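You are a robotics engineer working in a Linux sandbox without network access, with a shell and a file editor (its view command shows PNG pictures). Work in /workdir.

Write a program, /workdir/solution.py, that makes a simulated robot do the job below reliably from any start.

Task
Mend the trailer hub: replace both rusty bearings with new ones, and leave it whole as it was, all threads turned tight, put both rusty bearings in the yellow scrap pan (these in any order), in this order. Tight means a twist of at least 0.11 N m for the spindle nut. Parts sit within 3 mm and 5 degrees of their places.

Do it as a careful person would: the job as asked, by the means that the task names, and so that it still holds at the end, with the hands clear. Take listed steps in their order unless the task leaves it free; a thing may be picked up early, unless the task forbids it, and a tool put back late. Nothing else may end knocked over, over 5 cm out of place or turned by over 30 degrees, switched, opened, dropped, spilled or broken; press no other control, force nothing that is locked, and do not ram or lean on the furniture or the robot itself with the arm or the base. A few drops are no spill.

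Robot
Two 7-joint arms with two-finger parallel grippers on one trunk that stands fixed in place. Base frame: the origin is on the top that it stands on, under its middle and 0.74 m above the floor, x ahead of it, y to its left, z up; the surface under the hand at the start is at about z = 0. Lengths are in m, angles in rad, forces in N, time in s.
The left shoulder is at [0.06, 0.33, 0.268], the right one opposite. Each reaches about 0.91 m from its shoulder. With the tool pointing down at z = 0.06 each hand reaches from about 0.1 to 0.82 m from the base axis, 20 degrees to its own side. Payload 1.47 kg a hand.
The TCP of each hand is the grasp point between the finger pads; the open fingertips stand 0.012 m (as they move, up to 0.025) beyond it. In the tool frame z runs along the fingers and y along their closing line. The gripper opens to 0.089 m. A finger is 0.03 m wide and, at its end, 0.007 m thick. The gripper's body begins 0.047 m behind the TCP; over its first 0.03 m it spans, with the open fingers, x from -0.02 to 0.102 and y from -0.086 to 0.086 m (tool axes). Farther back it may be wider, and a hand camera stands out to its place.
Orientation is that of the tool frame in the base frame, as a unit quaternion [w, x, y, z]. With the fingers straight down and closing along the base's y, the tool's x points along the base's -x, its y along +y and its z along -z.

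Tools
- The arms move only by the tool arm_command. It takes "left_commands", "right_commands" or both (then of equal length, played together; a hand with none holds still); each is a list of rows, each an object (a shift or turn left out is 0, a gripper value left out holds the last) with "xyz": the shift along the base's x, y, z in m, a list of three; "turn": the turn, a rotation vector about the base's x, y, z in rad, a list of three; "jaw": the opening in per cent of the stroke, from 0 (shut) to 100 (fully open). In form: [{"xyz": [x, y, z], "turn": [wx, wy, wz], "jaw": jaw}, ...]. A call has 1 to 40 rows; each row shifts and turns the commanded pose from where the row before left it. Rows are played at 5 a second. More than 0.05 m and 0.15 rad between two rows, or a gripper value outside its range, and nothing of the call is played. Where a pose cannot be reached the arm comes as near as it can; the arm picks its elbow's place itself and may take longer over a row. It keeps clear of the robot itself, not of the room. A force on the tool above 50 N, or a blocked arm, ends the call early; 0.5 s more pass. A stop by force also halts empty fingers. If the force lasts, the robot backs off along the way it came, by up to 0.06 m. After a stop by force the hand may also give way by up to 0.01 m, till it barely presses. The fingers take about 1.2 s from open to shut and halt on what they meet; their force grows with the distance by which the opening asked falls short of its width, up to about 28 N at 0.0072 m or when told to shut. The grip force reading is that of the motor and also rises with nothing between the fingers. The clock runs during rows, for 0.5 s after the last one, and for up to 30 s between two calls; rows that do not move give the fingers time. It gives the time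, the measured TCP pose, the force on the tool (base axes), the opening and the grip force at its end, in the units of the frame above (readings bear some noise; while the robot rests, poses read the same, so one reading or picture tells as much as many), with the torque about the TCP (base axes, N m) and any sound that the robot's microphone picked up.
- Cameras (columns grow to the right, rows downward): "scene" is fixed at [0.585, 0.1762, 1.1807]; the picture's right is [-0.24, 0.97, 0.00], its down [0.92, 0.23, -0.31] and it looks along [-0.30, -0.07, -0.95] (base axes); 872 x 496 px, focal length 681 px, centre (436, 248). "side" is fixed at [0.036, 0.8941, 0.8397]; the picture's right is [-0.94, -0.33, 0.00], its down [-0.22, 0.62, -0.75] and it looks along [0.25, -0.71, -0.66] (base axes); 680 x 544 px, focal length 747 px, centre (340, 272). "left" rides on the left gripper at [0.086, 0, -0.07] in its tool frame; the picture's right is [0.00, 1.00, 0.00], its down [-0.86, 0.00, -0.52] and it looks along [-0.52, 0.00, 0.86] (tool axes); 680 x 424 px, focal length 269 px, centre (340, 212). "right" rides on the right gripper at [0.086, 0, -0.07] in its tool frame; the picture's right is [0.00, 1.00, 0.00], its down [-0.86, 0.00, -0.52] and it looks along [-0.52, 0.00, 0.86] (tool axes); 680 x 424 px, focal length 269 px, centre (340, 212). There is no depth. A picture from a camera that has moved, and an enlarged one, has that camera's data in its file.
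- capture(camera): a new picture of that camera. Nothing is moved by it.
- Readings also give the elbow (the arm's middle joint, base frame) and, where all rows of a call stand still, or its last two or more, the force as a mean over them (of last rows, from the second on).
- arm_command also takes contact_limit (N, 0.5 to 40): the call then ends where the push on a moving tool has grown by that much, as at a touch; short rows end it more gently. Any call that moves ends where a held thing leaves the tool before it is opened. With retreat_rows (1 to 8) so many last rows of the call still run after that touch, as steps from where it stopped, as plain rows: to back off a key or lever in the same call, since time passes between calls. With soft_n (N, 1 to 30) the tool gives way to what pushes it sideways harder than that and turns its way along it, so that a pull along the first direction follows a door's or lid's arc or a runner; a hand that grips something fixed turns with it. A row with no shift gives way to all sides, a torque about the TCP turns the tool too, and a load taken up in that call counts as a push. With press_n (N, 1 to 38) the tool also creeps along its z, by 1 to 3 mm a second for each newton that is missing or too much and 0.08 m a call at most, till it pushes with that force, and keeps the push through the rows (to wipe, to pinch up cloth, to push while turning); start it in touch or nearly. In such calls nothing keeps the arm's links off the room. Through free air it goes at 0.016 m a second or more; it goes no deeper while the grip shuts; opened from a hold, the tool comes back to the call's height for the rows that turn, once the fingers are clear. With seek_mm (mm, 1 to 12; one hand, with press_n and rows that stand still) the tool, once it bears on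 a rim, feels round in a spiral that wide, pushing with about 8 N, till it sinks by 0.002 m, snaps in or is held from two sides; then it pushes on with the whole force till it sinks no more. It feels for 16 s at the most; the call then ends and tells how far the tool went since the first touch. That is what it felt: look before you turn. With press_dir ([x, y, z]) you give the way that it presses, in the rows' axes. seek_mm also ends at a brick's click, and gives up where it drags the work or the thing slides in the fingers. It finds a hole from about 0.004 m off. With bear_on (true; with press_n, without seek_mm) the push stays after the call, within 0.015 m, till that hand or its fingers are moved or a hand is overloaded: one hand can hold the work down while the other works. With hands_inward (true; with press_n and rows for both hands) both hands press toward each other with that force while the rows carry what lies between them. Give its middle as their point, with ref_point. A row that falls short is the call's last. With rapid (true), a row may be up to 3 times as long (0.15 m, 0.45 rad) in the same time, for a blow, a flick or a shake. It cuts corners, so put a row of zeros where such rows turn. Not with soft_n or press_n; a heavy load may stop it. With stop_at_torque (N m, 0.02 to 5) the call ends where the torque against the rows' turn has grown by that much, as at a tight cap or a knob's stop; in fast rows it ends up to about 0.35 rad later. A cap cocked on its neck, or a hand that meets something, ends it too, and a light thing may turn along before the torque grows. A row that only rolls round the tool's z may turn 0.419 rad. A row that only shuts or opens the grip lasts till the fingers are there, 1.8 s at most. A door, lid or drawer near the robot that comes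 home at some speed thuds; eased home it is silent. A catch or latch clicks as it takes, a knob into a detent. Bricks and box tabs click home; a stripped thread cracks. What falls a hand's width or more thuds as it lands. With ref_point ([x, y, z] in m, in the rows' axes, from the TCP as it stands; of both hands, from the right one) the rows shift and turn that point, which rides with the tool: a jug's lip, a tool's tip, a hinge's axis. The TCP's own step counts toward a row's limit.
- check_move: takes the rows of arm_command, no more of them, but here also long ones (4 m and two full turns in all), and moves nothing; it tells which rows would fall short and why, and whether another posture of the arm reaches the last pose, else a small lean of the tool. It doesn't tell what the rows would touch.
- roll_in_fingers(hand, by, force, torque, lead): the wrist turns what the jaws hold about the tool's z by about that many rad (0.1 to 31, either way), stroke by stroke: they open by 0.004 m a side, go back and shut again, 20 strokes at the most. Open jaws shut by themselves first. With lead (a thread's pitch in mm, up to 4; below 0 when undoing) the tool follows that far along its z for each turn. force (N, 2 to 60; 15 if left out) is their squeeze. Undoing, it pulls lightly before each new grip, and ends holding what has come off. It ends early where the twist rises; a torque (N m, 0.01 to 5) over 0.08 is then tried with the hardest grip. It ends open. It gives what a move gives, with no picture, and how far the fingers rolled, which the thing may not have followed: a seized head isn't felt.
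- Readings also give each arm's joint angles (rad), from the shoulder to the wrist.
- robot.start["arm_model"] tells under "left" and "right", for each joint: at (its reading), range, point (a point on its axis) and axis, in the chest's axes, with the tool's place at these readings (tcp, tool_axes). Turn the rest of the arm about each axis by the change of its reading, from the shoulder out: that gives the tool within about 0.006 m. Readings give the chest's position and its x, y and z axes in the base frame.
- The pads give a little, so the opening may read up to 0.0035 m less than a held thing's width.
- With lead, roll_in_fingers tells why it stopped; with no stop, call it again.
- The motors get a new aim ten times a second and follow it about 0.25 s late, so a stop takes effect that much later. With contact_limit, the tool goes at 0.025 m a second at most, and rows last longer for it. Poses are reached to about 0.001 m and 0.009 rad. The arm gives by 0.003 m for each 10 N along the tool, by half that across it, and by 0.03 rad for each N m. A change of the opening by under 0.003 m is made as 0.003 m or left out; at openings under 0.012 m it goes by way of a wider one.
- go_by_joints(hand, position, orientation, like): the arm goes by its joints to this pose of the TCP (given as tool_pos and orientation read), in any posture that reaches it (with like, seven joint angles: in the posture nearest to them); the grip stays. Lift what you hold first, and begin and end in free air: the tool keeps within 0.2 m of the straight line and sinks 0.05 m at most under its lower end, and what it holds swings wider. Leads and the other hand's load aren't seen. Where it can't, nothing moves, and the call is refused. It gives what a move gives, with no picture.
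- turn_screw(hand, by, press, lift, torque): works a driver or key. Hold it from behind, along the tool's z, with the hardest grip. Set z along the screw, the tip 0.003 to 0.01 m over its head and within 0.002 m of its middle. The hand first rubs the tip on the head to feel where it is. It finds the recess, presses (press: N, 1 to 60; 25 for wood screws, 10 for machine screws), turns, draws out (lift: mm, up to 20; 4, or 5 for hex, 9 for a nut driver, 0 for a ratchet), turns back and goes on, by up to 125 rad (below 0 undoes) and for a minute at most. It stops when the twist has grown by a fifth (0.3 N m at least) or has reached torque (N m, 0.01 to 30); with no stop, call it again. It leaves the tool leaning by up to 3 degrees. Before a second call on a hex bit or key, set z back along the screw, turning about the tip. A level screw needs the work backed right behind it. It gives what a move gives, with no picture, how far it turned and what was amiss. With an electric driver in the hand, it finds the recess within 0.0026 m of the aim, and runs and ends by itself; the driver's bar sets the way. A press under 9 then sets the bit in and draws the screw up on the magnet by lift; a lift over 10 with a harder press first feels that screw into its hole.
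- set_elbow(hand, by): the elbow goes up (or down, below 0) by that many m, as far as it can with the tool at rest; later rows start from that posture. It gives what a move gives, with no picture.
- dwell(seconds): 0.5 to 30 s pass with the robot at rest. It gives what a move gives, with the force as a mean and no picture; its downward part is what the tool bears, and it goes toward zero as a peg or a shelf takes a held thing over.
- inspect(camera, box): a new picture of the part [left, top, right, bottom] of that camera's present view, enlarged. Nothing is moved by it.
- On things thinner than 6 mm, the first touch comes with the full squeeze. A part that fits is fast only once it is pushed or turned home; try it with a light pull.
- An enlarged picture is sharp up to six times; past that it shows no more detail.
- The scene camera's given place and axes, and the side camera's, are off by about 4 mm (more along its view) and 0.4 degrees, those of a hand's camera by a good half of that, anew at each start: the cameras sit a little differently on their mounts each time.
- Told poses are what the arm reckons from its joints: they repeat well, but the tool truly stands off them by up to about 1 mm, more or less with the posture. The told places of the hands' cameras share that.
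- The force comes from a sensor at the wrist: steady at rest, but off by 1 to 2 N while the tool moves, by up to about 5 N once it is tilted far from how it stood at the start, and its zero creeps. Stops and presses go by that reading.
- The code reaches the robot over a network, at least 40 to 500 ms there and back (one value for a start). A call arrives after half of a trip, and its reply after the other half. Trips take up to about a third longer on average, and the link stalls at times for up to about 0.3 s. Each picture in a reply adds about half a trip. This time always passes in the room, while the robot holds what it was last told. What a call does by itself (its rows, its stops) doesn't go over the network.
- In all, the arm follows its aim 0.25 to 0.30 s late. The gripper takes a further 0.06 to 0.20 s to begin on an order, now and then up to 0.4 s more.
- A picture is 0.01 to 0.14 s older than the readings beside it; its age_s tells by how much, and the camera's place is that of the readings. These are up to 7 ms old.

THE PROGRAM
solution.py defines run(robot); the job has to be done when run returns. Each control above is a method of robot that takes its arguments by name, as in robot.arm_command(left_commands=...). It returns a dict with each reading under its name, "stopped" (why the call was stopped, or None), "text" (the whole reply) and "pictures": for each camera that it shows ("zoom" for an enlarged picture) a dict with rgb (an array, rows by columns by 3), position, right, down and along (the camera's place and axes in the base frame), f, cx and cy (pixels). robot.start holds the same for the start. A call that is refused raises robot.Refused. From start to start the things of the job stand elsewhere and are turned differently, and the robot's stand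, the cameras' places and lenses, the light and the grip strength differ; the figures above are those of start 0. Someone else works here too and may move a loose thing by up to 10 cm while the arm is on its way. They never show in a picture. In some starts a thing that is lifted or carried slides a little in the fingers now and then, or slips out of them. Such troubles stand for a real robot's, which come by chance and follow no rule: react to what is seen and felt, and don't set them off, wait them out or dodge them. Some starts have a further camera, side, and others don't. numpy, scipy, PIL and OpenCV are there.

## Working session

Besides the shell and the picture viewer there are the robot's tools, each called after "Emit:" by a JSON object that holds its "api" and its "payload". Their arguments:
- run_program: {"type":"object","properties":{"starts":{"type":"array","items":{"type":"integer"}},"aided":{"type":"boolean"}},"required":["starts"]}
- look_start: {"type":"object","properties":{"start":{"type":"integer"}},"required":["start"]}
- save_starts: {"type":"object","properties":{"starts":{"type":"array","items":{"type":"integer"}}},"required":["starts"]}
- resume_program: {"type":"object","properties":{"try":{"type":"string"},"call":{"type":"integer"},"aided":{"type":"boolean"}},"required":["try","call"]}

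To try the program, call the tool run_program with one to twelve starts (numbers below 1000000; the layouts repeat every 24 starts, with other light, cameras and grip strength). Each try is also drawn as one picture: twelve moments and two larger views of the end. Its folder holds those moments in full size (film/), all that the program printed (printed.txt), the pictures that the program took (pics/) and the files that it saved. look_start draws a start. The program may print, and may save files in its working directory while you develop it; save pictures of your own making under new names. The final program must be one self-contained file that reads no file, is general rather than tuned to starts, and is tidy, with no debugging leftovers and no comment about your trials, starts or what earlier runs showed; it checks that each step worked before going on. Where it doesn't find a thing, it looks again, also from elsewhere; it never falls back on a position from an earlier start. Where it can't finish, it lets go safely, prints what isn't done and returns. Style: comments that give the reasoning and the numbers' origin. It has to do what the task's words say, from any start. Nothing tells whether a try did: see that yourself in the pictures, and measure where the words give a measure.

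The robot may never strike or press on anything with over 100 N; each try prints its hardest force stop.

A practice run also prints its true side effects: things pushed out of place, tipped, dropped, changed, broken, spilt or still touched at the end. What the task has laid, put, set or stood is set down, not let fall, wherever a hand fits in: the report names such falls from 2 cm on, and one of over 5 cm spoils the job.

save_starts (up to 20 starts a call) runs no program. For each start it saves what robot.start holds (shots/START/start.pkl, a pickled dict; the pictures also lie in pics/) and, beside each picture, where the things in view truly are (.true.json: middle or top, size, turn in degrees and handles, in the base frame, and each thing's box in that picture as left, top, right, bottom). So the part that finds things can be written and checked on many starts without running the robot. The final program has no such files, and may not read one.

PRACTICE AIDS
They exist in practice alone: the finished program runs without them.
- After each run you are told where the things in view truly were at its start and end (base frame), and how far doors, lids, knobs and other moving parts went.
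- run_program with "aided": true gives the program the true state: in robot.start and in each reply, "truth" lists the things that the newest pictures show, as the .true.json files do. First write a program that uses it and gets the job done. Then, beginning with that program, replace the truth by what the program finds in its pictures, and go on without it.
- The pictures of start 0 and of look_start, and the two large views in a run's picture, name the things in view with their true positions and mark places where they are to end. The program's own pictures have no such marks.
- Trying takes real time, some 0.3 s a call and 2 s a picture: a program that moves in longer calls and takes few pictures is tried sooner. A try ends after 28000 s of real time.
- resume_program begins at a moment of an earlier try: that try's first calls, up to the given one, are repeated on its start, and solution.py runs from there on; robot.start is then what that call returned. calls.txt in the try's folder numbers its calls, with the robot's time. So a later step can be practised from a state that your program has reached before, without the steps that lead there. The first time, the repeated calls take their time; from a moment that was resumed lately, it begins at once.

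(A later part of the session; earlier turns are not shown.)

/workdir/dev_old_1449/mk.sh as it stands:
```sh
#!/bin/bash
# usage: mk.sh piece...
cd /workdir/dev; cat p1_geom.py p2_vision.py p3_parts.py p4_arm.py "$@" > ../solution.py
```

```bash
cd /workdir; ls; wc -l dev/p*.py; cat dev/mk.sh; cat dev/p4_arm.py
```

```text
dev
dev_old_0100
dev_old_0700
dev_old_1449
dev_old_1830
dev_old_2030
dev_old_2045
dev_old_2330
final_v1.py
pics
runs
shots
solution.py
start0
   249 dev/p1_geom.py
   311 dev/p2_vision.py
    32 dev/p3_parts.py
   246 dev/p4_arm.py
   173 dev/p5_search.py
   183 dev/p6_bench.py
   359 dev/p7_look.py
   571 dev/p8_job.py
  2124 total
#!/bin/bash
# usage: mk.sh [final] [extra pieces]
cd /workdir/dev
P="p1_geom.py p2_vision.py p3_parts.py p4_arm.py p5_search.py p6_bench.py p7_look.py p8_job.py"
if [ "$1" = final ]; then cat $P | grep -v '#DBG' > ../solution.py; else cat $P dbg.py "$@" > ../solution.py; fi
cd /tmp && python3 -m pyflakes /workdir/solution.py 2>/dev/null; python3 -c "import ast;ast.parse(open('/workdir/solution.py').read())"; wc -l /workdir/solution.py


# ---------------------------------------------------------------- one arm

class Trouble(Exception):
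    """A step failed in a way that a new look and another try may mend."""


class Slipped(Trouble):
    """The part has left the fingers."""


class OutOfReach(Trouble):
    """The arm does not get to a pose."""


class Stuck(Exception):
    """There is nothing left to try."""


STILL = [{"xyz": [0, 0, 0]}]


def heading(tool):
    """The yaw, as tool_axes takes it, of a tool that may lean."""
    x = swing(tool.axis, -UP) @ tool.R[:, 0]
    return float(np.arctan2(-x[1], -x[0]))


def rows_through(poses, step, turn_step=0.14):
    """Rows for arm_command that lead through the poses, none longer than the steps."""
    rows = []
    for a, b in zip(poses, poses[1:]):
        shift, by = b.p - a.p, turn_of(b.R @ a.R.T)
        n = int(max(np.linalg.norm(shift) / step, np.linalg.norm(by) / turn_step)) + 1
        rows += [{"xyz": (shift / n).tolist(), "turn": (by / n).tolist()}] * n
    return rows


def roll_rows(angle, step, rise=0.0):
    """Rows that turn the tool about the vertical, and lift it evenly meanwhile."""
    n = int(abs(angle) / step) + 1
    return [{"xyz": [0, 0, rise / n], "turn": [0, 0, angle / n]}] * n


class Arm:
    """An arm's latest readings, what it holds, and its moves by feel."""

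    STROKE = 0.089
    GIVE = np.array([0.15, 0.15, 0.3]) * MM   # per newton, across and along the upright tool, from the robot's data
    EYE = np.array([0.086, 0, -0.07])         # the camera's place in the tool frame
    # The points of the hand that stand out most: fingertips, knuckles, camera and plug.
    OUTLINE = np.array([(0, 0, 12), (0, 80, -60), (0, -80, -60), (105, 0, -80), (-55, 0, -100)]) * MM

    def __init__(self, robot, name):
        self.robot, self.name = robot, name
        self.foot = np.add(robot.start["arm_model"][name]["point"][0], robot.start["chest position"])[:2]
        self.side = np.sign(self.foot[1])
        self.posts = np.array([self.foot, self.foot * [1, -1], (0, 0)])   # both arms' feet and the mast between them
        self.snapped = False    # whether a snap has been heard since this was last cleared
        self.read(robot.start)
        self.mount = Mount(2.5 * MM, 0.005)
        self.first_view = self.look()
        self.held = None    # the part in the fingers
        self.hold = None    # its pose in the tool's frame
        self.zero = self.force    # the force when the hand was last known to touch nothing

    def read(self, reply):
        w, x, y, z = reply[self.name + "_orientation"]
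        self.pose = Pose(reply[self.name + "_tool_pos"], Rotation.from_quat([x, y, z, w]).as_matrix())
        self.force = np.array(reply[self.name + "_wrist_force"])
        self.torque = np.array(reply[self.name + "_torque"])
        self.width = reply[self.name + "_grip_width"]
        self.joints = reply[self.name + "_joint angles"]
        self.elbow = reply[self.name + "_elbow"]  #DBG
        self.snapped |= "snap" in reply["text"]

    @property
    def load(self):
        """Where the held part is."""
        return self.pose @ self.hold

    def cloud(self):
        """Points over the hand, the wrist and what is held, in the tool's frame."""
        carried = [self.hold.to_world(thinned(self.held.shape.surface, 3000))] if self.held else []
        return np.vstack([hand_points(self.width), WRIST] + carried)

    def play(self, rows, **options):
        """Play rows, and tell whether a force or torque stopped them."""
        for first in range(0, len(rows), 40):
            reply = self.robot.arm_command(**{self.name + "_commands": rows[first:first + 40]}, **options)
            self.read(reply)
            trace(self, reply, rows[first:first + 40], options)  #DBG
            if self.held and ("left the tool" in reply["text"] or self.width < 0.7 * self.held.width):
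                raise Slipped(f"the {self.held.name} left the fingers")
            if reply["stopped"] and "blocked" in reply["stopped"]:
                raise Trouble(f"the {self.name} arm is blocked")
            if reply["stopped"]:
                return True
            if "out of reach" in reply["text"]:
                raise OutOfReach(f"the {self.name} hand fell short of its place")
        return False

    def set_jaws(self, width):
        self.play([{"jaw": float(np.clip(100 * width / self.STROKE, 0, 100))}])

    def rest(self):
        """Stand still for the mean of a few force readings."""
        self.play(STILL * 3)
        return self.force

    def shift(self, by, step=10 * MM, **options):
        return self.play(rows_through([self.pose, self.pose.moved(by)], step), **options)

    def probe(self, depth):
        """The force after a short step down, or up if below 0. It is read at rest, where it is true to 0.2 N."""
        self.play([{"xyz": [0, 0, -depth]}] + STILL * 3)
        return self.force

    def ease(self, zero, axes=(1, 1, 1)):
        """Give way to what pushes the tool, until the force is within 1 N of zero along the axes."""
        for _ in range(4):
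            push = (self.force - zero) * axes
            if np.linalg.norm(push) < 1:
                return
            self.play([{"xyz": (push * self.GIVE).tolist()}] + STILL * 3)

    def settle(self, goal):
        """Take up what a move in free air has left between the tool and its goal.

        Every move overshoots by some 0.3 mm, so a small remainder is only halved.
        """
        for _ in range(3):
            miss, by = goal.p - self.pose.p, turn_of(goal.R @ self.pose.R.T)
            if np.linalg.norm(miss) < 0.5 * MM and np.linalg.norm(by) < 0.012:
                return
            share = 0.5 if np.linalg.norm(miss) < 1.2 * MM else 0.9
            rows = rows_through([self.pose, self.pose.moved(share * miss, share * by)], 10 * MM)
            if self.play(rows, contact_limit=10):
                break
        if np.linalg.norm(goal.p - self.pose.p) > 2 * MM or np.linalg.norm(goal.R - self.pose.R) > 0.04:
            raise Trouble(f"the {self.name} hand does not get to its place")

    def sink(self, floor, zero, force=4):
        """Go down until the tool bears on something with a force, or to the height floor; tell whether it bears.

        While the tool moves its force is off by up to 2 N, so a stop counts only once a probe at rest confirms it.
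        A push from the side is a chamfer leading the way, and is followed.
        """
        for _ in range(20):
            if not self.shift(min(floor - self.pose.p[2], 0) * UP, 2 * MM, contact_limit=4):
                if self.rest()[2] - zero[2] < 1:
                    return False
            for _ in range(4):
                push = self.probe(1 * MM) - zero
                if np.linalg.norm(push[:2]) > 1.5:
                    self.ease(zero, (1, 1, 0))
                    push = self.force - zero
                if push[2] > force:
                    return True
                if push[2] < 1:
                    break
        return True

    def bearing_of(self, tool):
        """The direction from the arm's foot to its wrist, 0.2 m behind the TCP."""
        x, y = (tool.p - 0.2 * tool.axis)[:2] - self.foot
        return np.arctan2(y, x)

    def winding(self, tool):
        """About what the last joint reads: 0 with the camera facing away from the arm's foot, its stops near pi."""
        return wrap(heading(tool) - self.bearing_of(tool) - np.pi)

    def unwound(self, point):
        """The yaw at which the last joint is in the middle of its range, with the tool upright over a point."""
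        return self.bearing_of(Pose(point, tool_axes(0))) + np.pi

    @property
    def contorted(self):
        """Whether the joints have wandered from the plain posture, by a wrist turned over or a twisted upper arm."""
        return abs(wrap(self.side * self.joints[6] - self.winding(self.pose))) > 1.2 or abs(self.joints[2]) > 1.3

    def go_by_joints(self, goal):
        """Go to a pose in the plain posture: upper arm upright, forearm level, hand down."""
        like = [-self.side * self.bearing_of(goal), 0, 0, 1.6, 0, 1.6, self.side * self.winding(goal)]
        x, y, z, w = Rotation.from_matrix(goal.R).as_quat().tolist()
        self.read(self.robot.go_by_joints(hand=self.name, position=goal.p.tolist(), orientation=[w, x, y, z],
                                          like=[float(angle) for angle in like]))
        log("  JOINTS", self.name, self.pose.p, np.array(self.joints))  #DBG

    def lift_elbow(self):
        """Raise an elbow that has swung out to the side. From there it would sink farther with every move."""
        if abs(self.joints[2]) > 0.5:
            self.read(self.robot.set_elbow(hand=self.name, by=0.25))
            log("  ELBOW", self.name, self.pose.p, np.array(self.elbow), np.array(self.joints))  #DBG

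    def strain(self, tool):
        """How awkward a pose is, from 0.

        It counts the tool's lean, the last joint's turn, a wrist too near, too far or up against the other arm,
        a hand too near a post (the robot keeps it 0.07 m off their middles), and a tool that points outward in line
        with the forearm, where the joints swing wildly.
        """
        reach, apart, _ = np.linalg.norm((tool.p - 0.2 * tool.axis)[:2] - self.posts, axis=1)
        winding, bearing = abs(self.winding(tool)), self.bearing_of(tool)
        room = np.linalg.norm(tool.to_world(self.OUTLINE)[:, None, :2] - self.posts, axis=2).min()
        outward = tool.axis @ [np.cos(bearing), np.sin(bearing), 0]
        return (np.pi - tool.tilt + 0.1 * winding ** 2 + 20 * max(winding - 2.4, 0)
                + 30 * max(0.22 - reach, 0) + 15 * max(reach - 0.55, 0) + 40 * max(0.25 - apart, 0)
                + 100 * max(0.085 - room, 0) + 3 * max(outward - 0.4, 0))

    def path(self, goal):
        """Poses along a line on which TCP and wrist stay off the arm's foot, and the last joint off its stops."""
        start = self.pose
        wound = self.side * self.joints[6] + wrap(self.winding(start) - self.side * self.joints[6])
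        roll = self.winding(goal) - wound + wrap(self.bearing_of(goal) - self.bearing_of(start))
        count = int(max(np.linalg.norm(goal.p - start.p) / 0.02, abs(roll) / 0.12,
                        np.linalg.norm(goal.axis - start.axis) / 0.1)) + 2
        poses = []
        for t in np.linspace(0, 1, count):
            axis = unit(start.axis + t * (goal.axis - start.axis))
            pose = Pose(start.p + t * (goal.p - start.p), swing(-UP, axis) @ tool_axes(heading(start) + t * roll))
            for back, wanted in ((0, 0.2), (0.2, 0.24)):
                first, last, now = [(each.p - back * each.axis)[:2] - self.foot for each in (start, goal, pose)]
                least = np.minimum(np.linalg.norm([first, last], axis=1), wanted) @ [1 - t, t]
                pose.p[:2] += unit(now) * max(least - np.linalg.norm(now), 0)
            poses.append(pose)
        return poses

    def can_follow(self, poses):
        """Ask the robot whether it reaches a way through the poses, thinned out to what one call takes."""
        rows = rows_through([self.pose, *thinned(np.array(poses), 39)], np.inf, np.inf)
        text = self.robot.check_move(**{self.name + "_commands": rows})["text"]
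        if "fall short" in text: log("   check", self.name, poses[-1].p, round(heading(poses[-1]), 2), round(np.pi - poses[-1].tilt, 2), text[:260])  #DBG
        # The first row is the lift with which every way begins, so it is no ground for choosing between them.
        return "fall short" not in text or "fall short: row 1 (" in text

    def look(self, point=None, size=np.inf):
        """A picture from the hand's camera, enlarged to show so many metres around a point."""
        if point is None:
            picture = self.robot.capture(camera=self.name)["pictures"][self.name]
        else:
            # The camera rides on the tool, so the box can be worked out in any earlier picture of it.
            box = self.first_view.box_around(self.first_view.tool.to_world(self.pose.to_local(point)), size)
            picture = self.robot.inspect(camera=self.name, box=box)["pictures"]["zoom"]
        return View(picture, self.mount, self.pose, self.width)
```

```bash
cd /workdir; cat dev/p7_look.py
```

```text
# ---------------------------------------------------------------- moving about and looking

# The hands stay out of these boxes (low, high): all that lies beyond the table's far edge, and the space over its
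# far left, where a wall cabinet juts out from 0.5 m up.
FURNITURE = [((0.72, -2, -1), (2, 2, 2)), ((0.55, 0.25, 0.46), (2, 0.65, 2))]


class Surveyor:
    """Moves the arms, one at a time, and keeps the bench up to date by looking."""

    def __init__(self, robot):
        self.robot, self.bench = robot, Bench()
        self.arms = [Arm(robot, "left"), Arm(robot, "right")]
        self.scene = View(robot.start["pictures"]["scene"], Mount(4 * MM, 0.007))
        self.fitter = None    # the arm that works on the hub
        self.before = None    # a picture from before the work, and the parts' bodies in it

    def route(self, arm, goal):
        """Poses to a goal: straight up, in one hump over whatever is in the way, and straight down.

        Any loose part may have been moved, so the hump clears the tallest of them everywhere.
        """
        relief, cloud, poses = self.bench.relief(15 * MM), arm.cloud(), arm.path(goal)
        relief.heights = np.maximum(relief.heights, self.bench.tallest())
        clearance = (20 if arm.held else 30) * MM
        least = [pose.p[2] + max(clearance - relief.gap(pose.to_world(cloud)), 0) for pose in poses]
        least = maximum_filter1d(least, 3)
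        heights = np.minimum(np.maximum.accumulate(least), np.maximum.accumulate(least[::-1])[::-1])
        return [pose.raised(z - pose.p[2]) for pose, z in zip(poses, heights)] + [goal]

    def travel(self, arm, goal):
        """Follow the route, halting at its corners, which the lagging arm would cut, and feeling the way down."""
        poses, leans = self.route(arm, goal), min(arm.pose.tilt, goal.tilt) < np.pi - 0.5
        if leans:    # a leaning hand draws the elbow down, until the forearm lies as low as the spindle's tip
            arm.lift_elbow()
        rows = rows_through([arm.pose, poses[0]], 15 * MM) + STILL + rows_through(poses[:-1], 25 * MM) + STILL
        stopped = arm.play(rows)
        if not stopped and leans:
            arm.lift_elbow()
        if not stopped and poses[-2].p[2] > goal.p[2] + 1 * MM:
            stopped = arm.shift(goal.p - arm.pose.p, 3 * MM, contact_limit=8)
        if stopped:
            raise Trouble(f"the {arm.name} hand met something on its way")

    def may_go(self, arm, goal):
        """Whether the route to a goal is clear of the furniture and within the arm's reach."""
        poses, cloud = self.route(arm, goal), thinned(arm.cloud(), 1500)
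        points = np.vstack([pose.to_world(cloud) for pose in poses])
        return all(box_distance(points, *box).min() > 0 for box in FURNITURE) and arm.can_follow(poses)

    def park(self, *arms):
        """Take arms out to their sides, clear of the work and of the fixed camera's view, in their plain posture."""
        for arm in arms:
            rest = Pose([0.38, 0.6 * arm.side, 0.4], tool_axes(np.pi))
            if np.linalg.norm(arm.pose.p - rest.p) > 0.02:
                with contextlib.suppress(OutOfReach):
                    self.travel(arm, rest)
            if arm.contorted or np.linalg.norm(arm.pose.p - rest.p) > 0.02:
                # By its joints the hand swings up to 0.2 m wide, so that is done beside the table, with room all round.
                beside = Pose([0.1, 0.68 * arm.side, 0.4], tool_axes(-1.7 * arm.side))
                with contextlib.suppress(OutOfReach):
                    self.travel(arm, beside)
                arm.go_by_joints(beside)
                self.travel(arm, rest)

    def make_ready(self, arm):
        """Park the other arm, and straighten this one if it is empty."""
        self.park(*[other for other in self.arms if other is not arm])
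        if arm.contorted and not arm.held:
            self.park(arm)

    def go(self, arm, goal):
        self.make_ready(arm)
        self.travel(arm, goal)

    def nearest_arm(self, point):
        return min(self.arms, key=lambda arm: np.linalg.norm(point[:2] - arm.foot))

    def choose(self, arms, options, fits=lambda tool: True):
        """The (arm, tool) that costs least, among options (cost, tool) that fit and are in reach; None if none is."""
        ranked = []
        for arm in arms:
            # Changing arms takes a while, so one that is parked has to be clearly the better one.
            parked = abs(arm.pose.p[1]) > 0.55 and arm.pose.p[2] > 0.35
            costed = sorted(((cost + arm.strain(tool) + 0.5 * parked, tool) for cost, tool in options),
                            key=lambda option: option[0])
            fitting = list(itertools.islice((option for option in costed if fits(option[1])), 30))
            # Neighbours in the ranking are much alike, so after the best few only every fourth is tried.
            ranked += [(fitting[0][0], arm, fitting[:3] + fitting[5::4])] if fitting else []
        for _, arm, fitting in sorted(ranked, key=lambda entry: entry[0]):
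            self.make_ready(arm)
            for cost, tool in fitting:
                if self.may_go(arm, tool):
                    log("  CHOSE", arm.name, tool.p, "yaw", round(heading(tool), 2), "tilt", round(np.pi - tool.tilt, 2), "cost", round(cost, 2))  #DBG
                    return arm, tool
        return None

    def look_at(self, point, size, arms, distance=0.08, facing=UP, besides=None):
        """Bring a hand's camera to a point and take a picture, as (arm, view).

        facing: the axis of what is to be seen. Edge-on a ring shows little but its wall, which mirrors the table.
        besides: a view to differ from.
        """
        relief, cloud, bodies = self.bench.relief(15 * MM), hand_points(Arm.STROKE), self.bench.bodies()
        options = []
        # The camera looks in under the hand, so in a tight spot the hand can stand back by some 50 mm.
        for yaw, lean, back in itertools.product(np.arange(12) * np.pi / 6, (0, 0.4, 0.7, -0.3), (0, 0.05)):
            tool = Pose(point + tool_axes(yaw, lean) @ [back, 0, -distance - back / 2], tool_axes(yaw, lean))
            lift = max(30 * MM - relief.gap(tool.to_world(cloud)), 0)
            eye = tool.raised(lift).to_world(Arm.EYE)
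            hidden = not unhidden(point[None] + 12 * MM * UP, eye, bodies)[0]
            edge_on = max(0.5 - abs(unit(eye - point) @ facing), 0)
            if besides is None or unit(eye - point) @ unit(besides.camera().p - point) < np.cos(0.65):
                options.append((20 * lift + 10 * back + 3 * hidden + 6 * edge_on, tool.raised(lift)))
        choice = self.choose(arms, options)
        if choice is None:
            raise OutOfReach("no hand gets a view of a place")
        self.go(*choice)
        return choice[0], choice[0].look(point, size)

    def overviews(self):
        """Sets of wide pictures of the table, each set from other places."""
        for x, y, z in ((0.40, 0.22, 0.42), (0.34, 0.08, 0.45), (0.42, 0.36, 0.45)):
            views = []
            for arm in self.arms:
                self.go(arm, Pose([x, y * arm.side, z], tool_axes(np.pi, 0.25)))
                views.append(arm.look())
            yield views
            yield [self.scene_view()]

    def find_fixtures(self, *wanted):
        """Find fixtures anywhere on the table, to some 7 mm. Only the leaflet may be missing."""
        capped = Group([(PLATE, Pose()), (SPINDLE, Pose()), (HUB, Pose(0.1 * UP)), (CAP, Pose(0.144 * UP))])
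        signs = {PLATE: (capped, RED, ring_edge(0.02, 0.169)[:, :3], 0.03, np.arange(0, np.pi, 0.17)),
                 PAN: (PAN, YELLOW, PAN_FLOOR.surface, 0.03, np.arange(0, np.pi, 0.17)),
                 BOARD: (BOARD, DARK, MAT.surface, 0.06, np.arange(0, np.pi, 0.035)),
                 LEAFLET: (LEAFLET, PALE, LEAFLET.surface, 0.12, np.arange(-1, 1, 0.07))}
        missing = list(wanted)
        for views in self.overviews():
            for fixture in list(missing):
                pose = find_fixture(views, *signs[fixture])
                if pose is not None:
                    log("FIXTURE", [k for k, v in globals().items() if v is fixture][0], pose.p, round(pose.yaw, 3))  #DBG
                    if fixture is PAN and PAN in self.bench.fixtures:
                        self.bench.move_pan(pose)
                    self.bench.fixtures[fixture] = pose
                    missing.remove(fixture)
            if not missing:
                return
        if missing != [LEAFLET]:
            raise Trouble("the stand, the board or the pan is not to be seen")

    def calibrate(self, arm, shape, pose, point, size):
        """Find how a hand's camera truly sits, and with it a shape's pose, by looking at the shape from three sides."""
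        views = []
        for yaw in arm.unwound(point) + np.array([-1.5, 0, 1.5]):
            tool = Pose(point + 0.08 * UP, tool_axes(yaw))
            self.go(arm, tool.raised(max(30 * MM - self.bench.relief(15 * MM).gap(tool.to_world(arm.cloud())), 0)))
            views.append(arm.look(point, size))
        pose = best_shift(views, shape, pose, 20 * MM, slack=2.5 * MM)
        before = arm.mount.error, arm.mount.covariance
        pose = fit(views, shape, pose, [5 * MM, 5 * MM, 0.3 * MM, 0.002, 0.002, 0.1],
                   windows=(4, 2.5, 1.5, 0.8, 0.4, 0.2), calibrate=True)
        log("CALIBRATED", arm.name, pose.p * 1000, round(pose.yaw, 3), arm.mount.error * 1000, match(views, shape, pose, slack=0.5 * MM))  #DBG
        if match(views, shape, pose, slack=0.5 * MM) < 0.2:
            arm.mount.error, arm.mount.covariance = before
            raise Trouble(f"the {arm.name} camera does not show what the wide pictures showed")
        return pose

    def survey(self, parts):
        """Find the stand, the board, the pan and the leaflet, and calibrate both hands' cameras."""
        bench = self.bench
        self.park(*self.arms)
        self.find_fixtures(PLATE, BOARD, PAN, LEAFLET)
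        if bench.fixtures[BOARD].to_local(bench.stand.p)[1] < 0:
            bench.fixtures[BOARD] = bench.fixtures[BOARD].moved(by=np.pi * UP)
        for part in parts:
            part.pose = level_pose(bench.stand.p + part.seat * UP, bench.fixtures[PLATE].yaw)
        bench.stack = list(parts)
        self.fitter = self.nearest_arm(bench.stand.p)
        for arm in sorted(self.arms, key=lambda arm: arm is self.fitter):
            if arm is self.fitter:
                pose = self.calibrate(arm, bench.assembly(), bench.stand, bench.stand.p + 0.135 * UP, 0.11)
                bench.move_stand(pose.p)
            else:
                board = bench.fixtures[BOARD]
                pose = self.calibrate(arm, BOARD, board, board.to_world([0, MAT.low[1], MAT.high[2]]), np.inf)
                bench.fixtures[BOARD] = level_pose(pose.p * [1, 1, 0], pose.yaw)

    def locate_stand(self, part):
        """Look at the stand from above, and whether a part is on the spindle: a lost one may have dropped there."""
        bench, arm = self.bench, self.fitter
        top = max([SPINDLE.top] + [fitted.pose.p[2] + fitted.shape.top for fitted in bench.stack])
        if part in bench.lost:
            top += part.shape.top - part.shape.foot
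        self.go(arm, Pose(bench.stand.p + (top + 0.045) * UP, tool_axes(arm.unwound(bench.stand.p))))
        view = arm.look(bench.stand.p + 0.125 * UP, 0.1)
        if part in bench.lost:
            self.check_seat(view, part)
        try:
            self.measure_stand(view)
        finally:
            if part in bench.stack[-1:]:
                self.check_seat(view, part)

    def check_seat(self, view, part):
        """Count a part as on the spindle or as lost. The one under it looks much alike, so it has to hide that one."""
        bench = self.bench
        bench.lose(part)
        score, pose = seating(view, part, bench.stand, bench.bodies())
        log("ON SPINDLE?", part.name, round(score, 2), round(shows_through(view, (part.shape, pose), bench.assembly(), bench.stand), 2), round(pose.p[2] * 1000, 1))  #DBG
        if score > max(0.3, 3 * shows_through(view, (part.shape, pose), bench.assembly(), bench.stand)):
            bench.found(part, pose, bench.stack)

    def measure_stand(self, view):
        """Measure where the spindle is, as the stand slides under some 5 N, and how the parts sit on it."""
        bench = self.bench
        bench.move_stand(best_shift([view], bench.assembly(), bench.stand, 10 * MM).p)
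        for _ in range(2):
            pose = fit([view], bench.assembly(), bench.stand, [2 * MM, 2 * MM, 0.3 * MM, 0.003, 0.003, 0])
            bench.move_stand(pose.to_world(0.14 * UP))
            for part in bench.stack:
                if part.period or part.lead_in:
                    score, pose = seating(view, part, bench.stand, bench.bodies(part))
                    part.pose = pose if score > 0.25 else part.pose
        log("STAND", bench.stand.p[:2] * 1000, round(match([view], bench.assembly(), bench.stand), 2), [(p.name, round(p.pose.p[2] * 1000, 1), round(p.pose.yaw, 2), round(match([view], *p.body, bench.bodies(p), 0.5 * MM), 2)) for p in bench.stack[-1:]])  #DBG
        if match([view], bench.assembly(), bench.stand) < 0.15:
            raise Trouble("the spindle does not look as it should")

    def sees_pan(self, arm):
        """Look whether the pan is within 15 mm of where it was, and if so measure its pose."""
        pan = self.bench.fixtures[PAN]
        view = self.look_at(pan.p, 0.22, [arm], 0.07 if arm.held else 0.14)[1]
        others = [(arm.held.shape, arm.load)] if arm.held else []
        pose = best_shift([view], PAN, pan, 15 * MM, others, 1.5 * MM)
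        pose = fit([view], PAN, pose, [3 * MM, 3 * MM, 0, 0, 0, 0.1], others, windows=(3, 1.5, 0.8))
        log("PAN", pose.p * 1000, round(pose.yaw, 3), match([view], PAN, pose, others, 1 * MM))  #DBG
        if match([view], PAN, pose, others, 1 * MM) < 0.3:
            return False
        self.bench.move_pan(pose)
        return True

    def scene_view(self, point=None, size=np.inf):
        """A picture from the fixed camera with the arms out of the way, enlarged as a hand's is."""
        self.park(*self.arms)
        if point is None:
            return View(self.robot.capture(camera="scene")["pictures"]["scene"], self.scene.mount)
        reply = self.robot.inspect(camera="scene", box=self.scene.box_around(point, size))
        return View(reply["pictures"]["zoom"], self.scene.mount)

    def remember(self):
        """Keep a picture of the table, against which a lost part will stand out."""
        bench = self.bench
        self.before = self.scene_view(), [(part.shape, part.pose.moved()) for part in bench.stack + bench.loose]

    def review(self):
        """Check by the fixed camera, which is off by up to 15 mm, that no loose part has been moved."""
        bench, moved = self.bench, []
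        for part in bench.loose:
            view = self.scene_view(part.pose.p, 0.2)
            pose = best_shift([view], part.shape, part.pose, 20 * MM, slack=1 * MM)
            log("REVIEW", part.name, (pose.p - part.pose.p) * 1000, round(match([view], part.shape, pose, slack=0.8 * MM), 2))  #DBG
            if match([view], part.shape, pose, slack=0.8 * MM) < 0.3:
                moved.append(part)
        for part in moved:
            bench.lose(part)
        for part in moved:
            self.search(part)

    def confirm(self, arm, part):
        """Look from where the hand is whether a loose part lies where it should, and correct its pose."""
        view, others = arm.look(part.pose.p, 2 * part.shape.radius + 0.03), self.bench.bodies(part)
        pose = best_shift([view], part.shape, part.pose, 10 * MM, others)
        pose = fit([view], part.shape, pose, [2 * MM, 2 * MM, 0.3 * MM, 0, 0, 0.1 if part.period else 0], others)
        score = match([view], part.shape, pose, others, 0.5 * MM)
        log("CONFIRM", part.name, pose.p * 1000, (pose.p - part.pose.p) * 1000, round(score, 2))  #DBG
        missed_at, part.missed_at = part.missed_at, None
        if score > 0.3:
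            part.pose = pose
        # If a search has just found it at the same place again, it is only hidden from here, or shows poorly.
        elif missed_at is None or np.linalg.norm(part.pose.p - missed_at) > 5 * MM:
            part.missed_at = part.pose.p
            self.bench.lose(part)
            raise Trouble(f"the {part.name} is not where it was")

    def examine(self, part, lead):
        """Look from two sides whether a part lies near a pose; if so it is known from then on."""
        bench, point = self.bench, lead.p
        framing = point, 2 * part.shape.radius + 0.06, self.arms, part.shape.radius + 0.06, lead.axis
        views = [self.look_at(*framing)[1]]
        views.append(self.look_at(*framing, besides=views[0])[1])
        score, pose = closest_match(views, part, point, bench.bodies())
        pose = part.right_way_up(pose)
        red = np.mean([view.share_of(RED, pose.to_world(thinned(part.shape.surface, 400))) for view in views])
        # The hub's many circles can pass for a ring, but a true one hides those behind it.
        through = np.mean([shows_through(view, (part.shape, pose), bench.assembly(), bench.stand) for view in views])
        log("EXAMINED", part.name, point * 1000, pose.p * 1000, "tilt", round(pose.tilt, 3), "score", round(score, 2), "red", round(red, 2), "through", round(through, 2))  #DBG
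        if score < max(0.3, 2 * through) or any(np.linalg.norm(pose.p - other.pose.p) < 0.02 for other in bench.loose):
            return False
        # Only their colour tells the bearings apart, and the cap from the hub's barrel.
        if part.shape in (BEARING, CAP) and (red > 0.4) != (part.rusty or part.shape is CAP):
            return False
        bench.found(part, levelled(part, pose, bench.ground()), bench.loose)
        return True

    def leads(self, part):
        """Poses in which a part may lie, the likeliest first.

        It may be under its last place, where the table has changed, or on top of something near. After that, ever
        farther tiles of the table are searched. The fixed camera is quick, so the hands' cameras, which also see what
        is hidden from it, lag by one tile.
        """
        def distance(point):
            return np.linalg.norm((point - last)[:2])

        bench = self.bench
        last = (part.pose or bench.fixtures[BOARD]).p * [1, 1, 0]
        if self.before:
            under = bench.ground().under(last + square_grid(part.shape.radius / 2, 2 * MM)).max()
            yield Pose(last + (under + (0 if under > 0.1 else part.shape.top)) * UP)    # on the spindle it hangs askew
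            known = self.before[1] + bench.bodies(*bench.fixtures)
            points = newcomers(self.before[0], self.scene_view(), known, part.shape.radius)
            log("  NEWCOMERS", np.array(points) * 1000)  #DBG
            yield from map(Pose, sorted(points, key=distance)[:4])
            # The wide searches pass over what is known. The hand goes on by up to 0.1 m before a slip stops it.
            yield from (Pose(point) for point in sorted(bench.perches(part), key=distance) if distance(point) < 0.12)
        tiles = [tile for tile in last + square_grid(1.2, 0.24) if box_distance(tile[:2], *TABLE) < 0.1]
        looks = sorted(itertools.product(tiles, (False, True)), key=lambda look: distance(look[0]) + 0.3 * look[1])
        for tile, by_hand in looks:
            tile = np.r_[np.clip(tile[:2], TABLE[0] + 0.12, TABLE[1] - 0.12), 0.02]
            try:
                view = self.look_at(tile, 0.32, self.arms, 0.25)[1] if by_hand else self.scene_view(tile, 0.32)
            except OutOfReach:
                continue
            for score, pose in sightings(view, part, tile, bench.ground(), bench.bodies(BOARD, PLATE, PAN)):
                if score > 0.25: log("  SIGHTING", part.name, by_hand, pose.p * 1000, round(pose.tilt, 2), round(score, 2))  #DBG
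                if score > (0.3 if by_hand else 0.38):
                    yield pose

    def search(self, part):
        """Find a part that is not where it was, or has not been seen yet."""
        self.bench.lose(part)
        tried = []
        for lead in self.leads(part):
            taken = [other.pose for other in self.bench.loose]
            alike = [pose for pose in tried if abs(pose.axis @ lead.axis) > 0.87]
            if all(np.linalg.norm(lead.p - pose.p) > 0.015 for pose in taken + alike):
                with contextlib.suppress(OutOfReach):
                    if self.examine(part, lead):
                        return
                tried.append(lead)
        raise Trouble(f"the {part.name} is not to be found")

    def round_up(self):
        """Find whatever is lost, before something is put on top of it."""
        for part in list(self.bench.lost):
            self.search(part)
```

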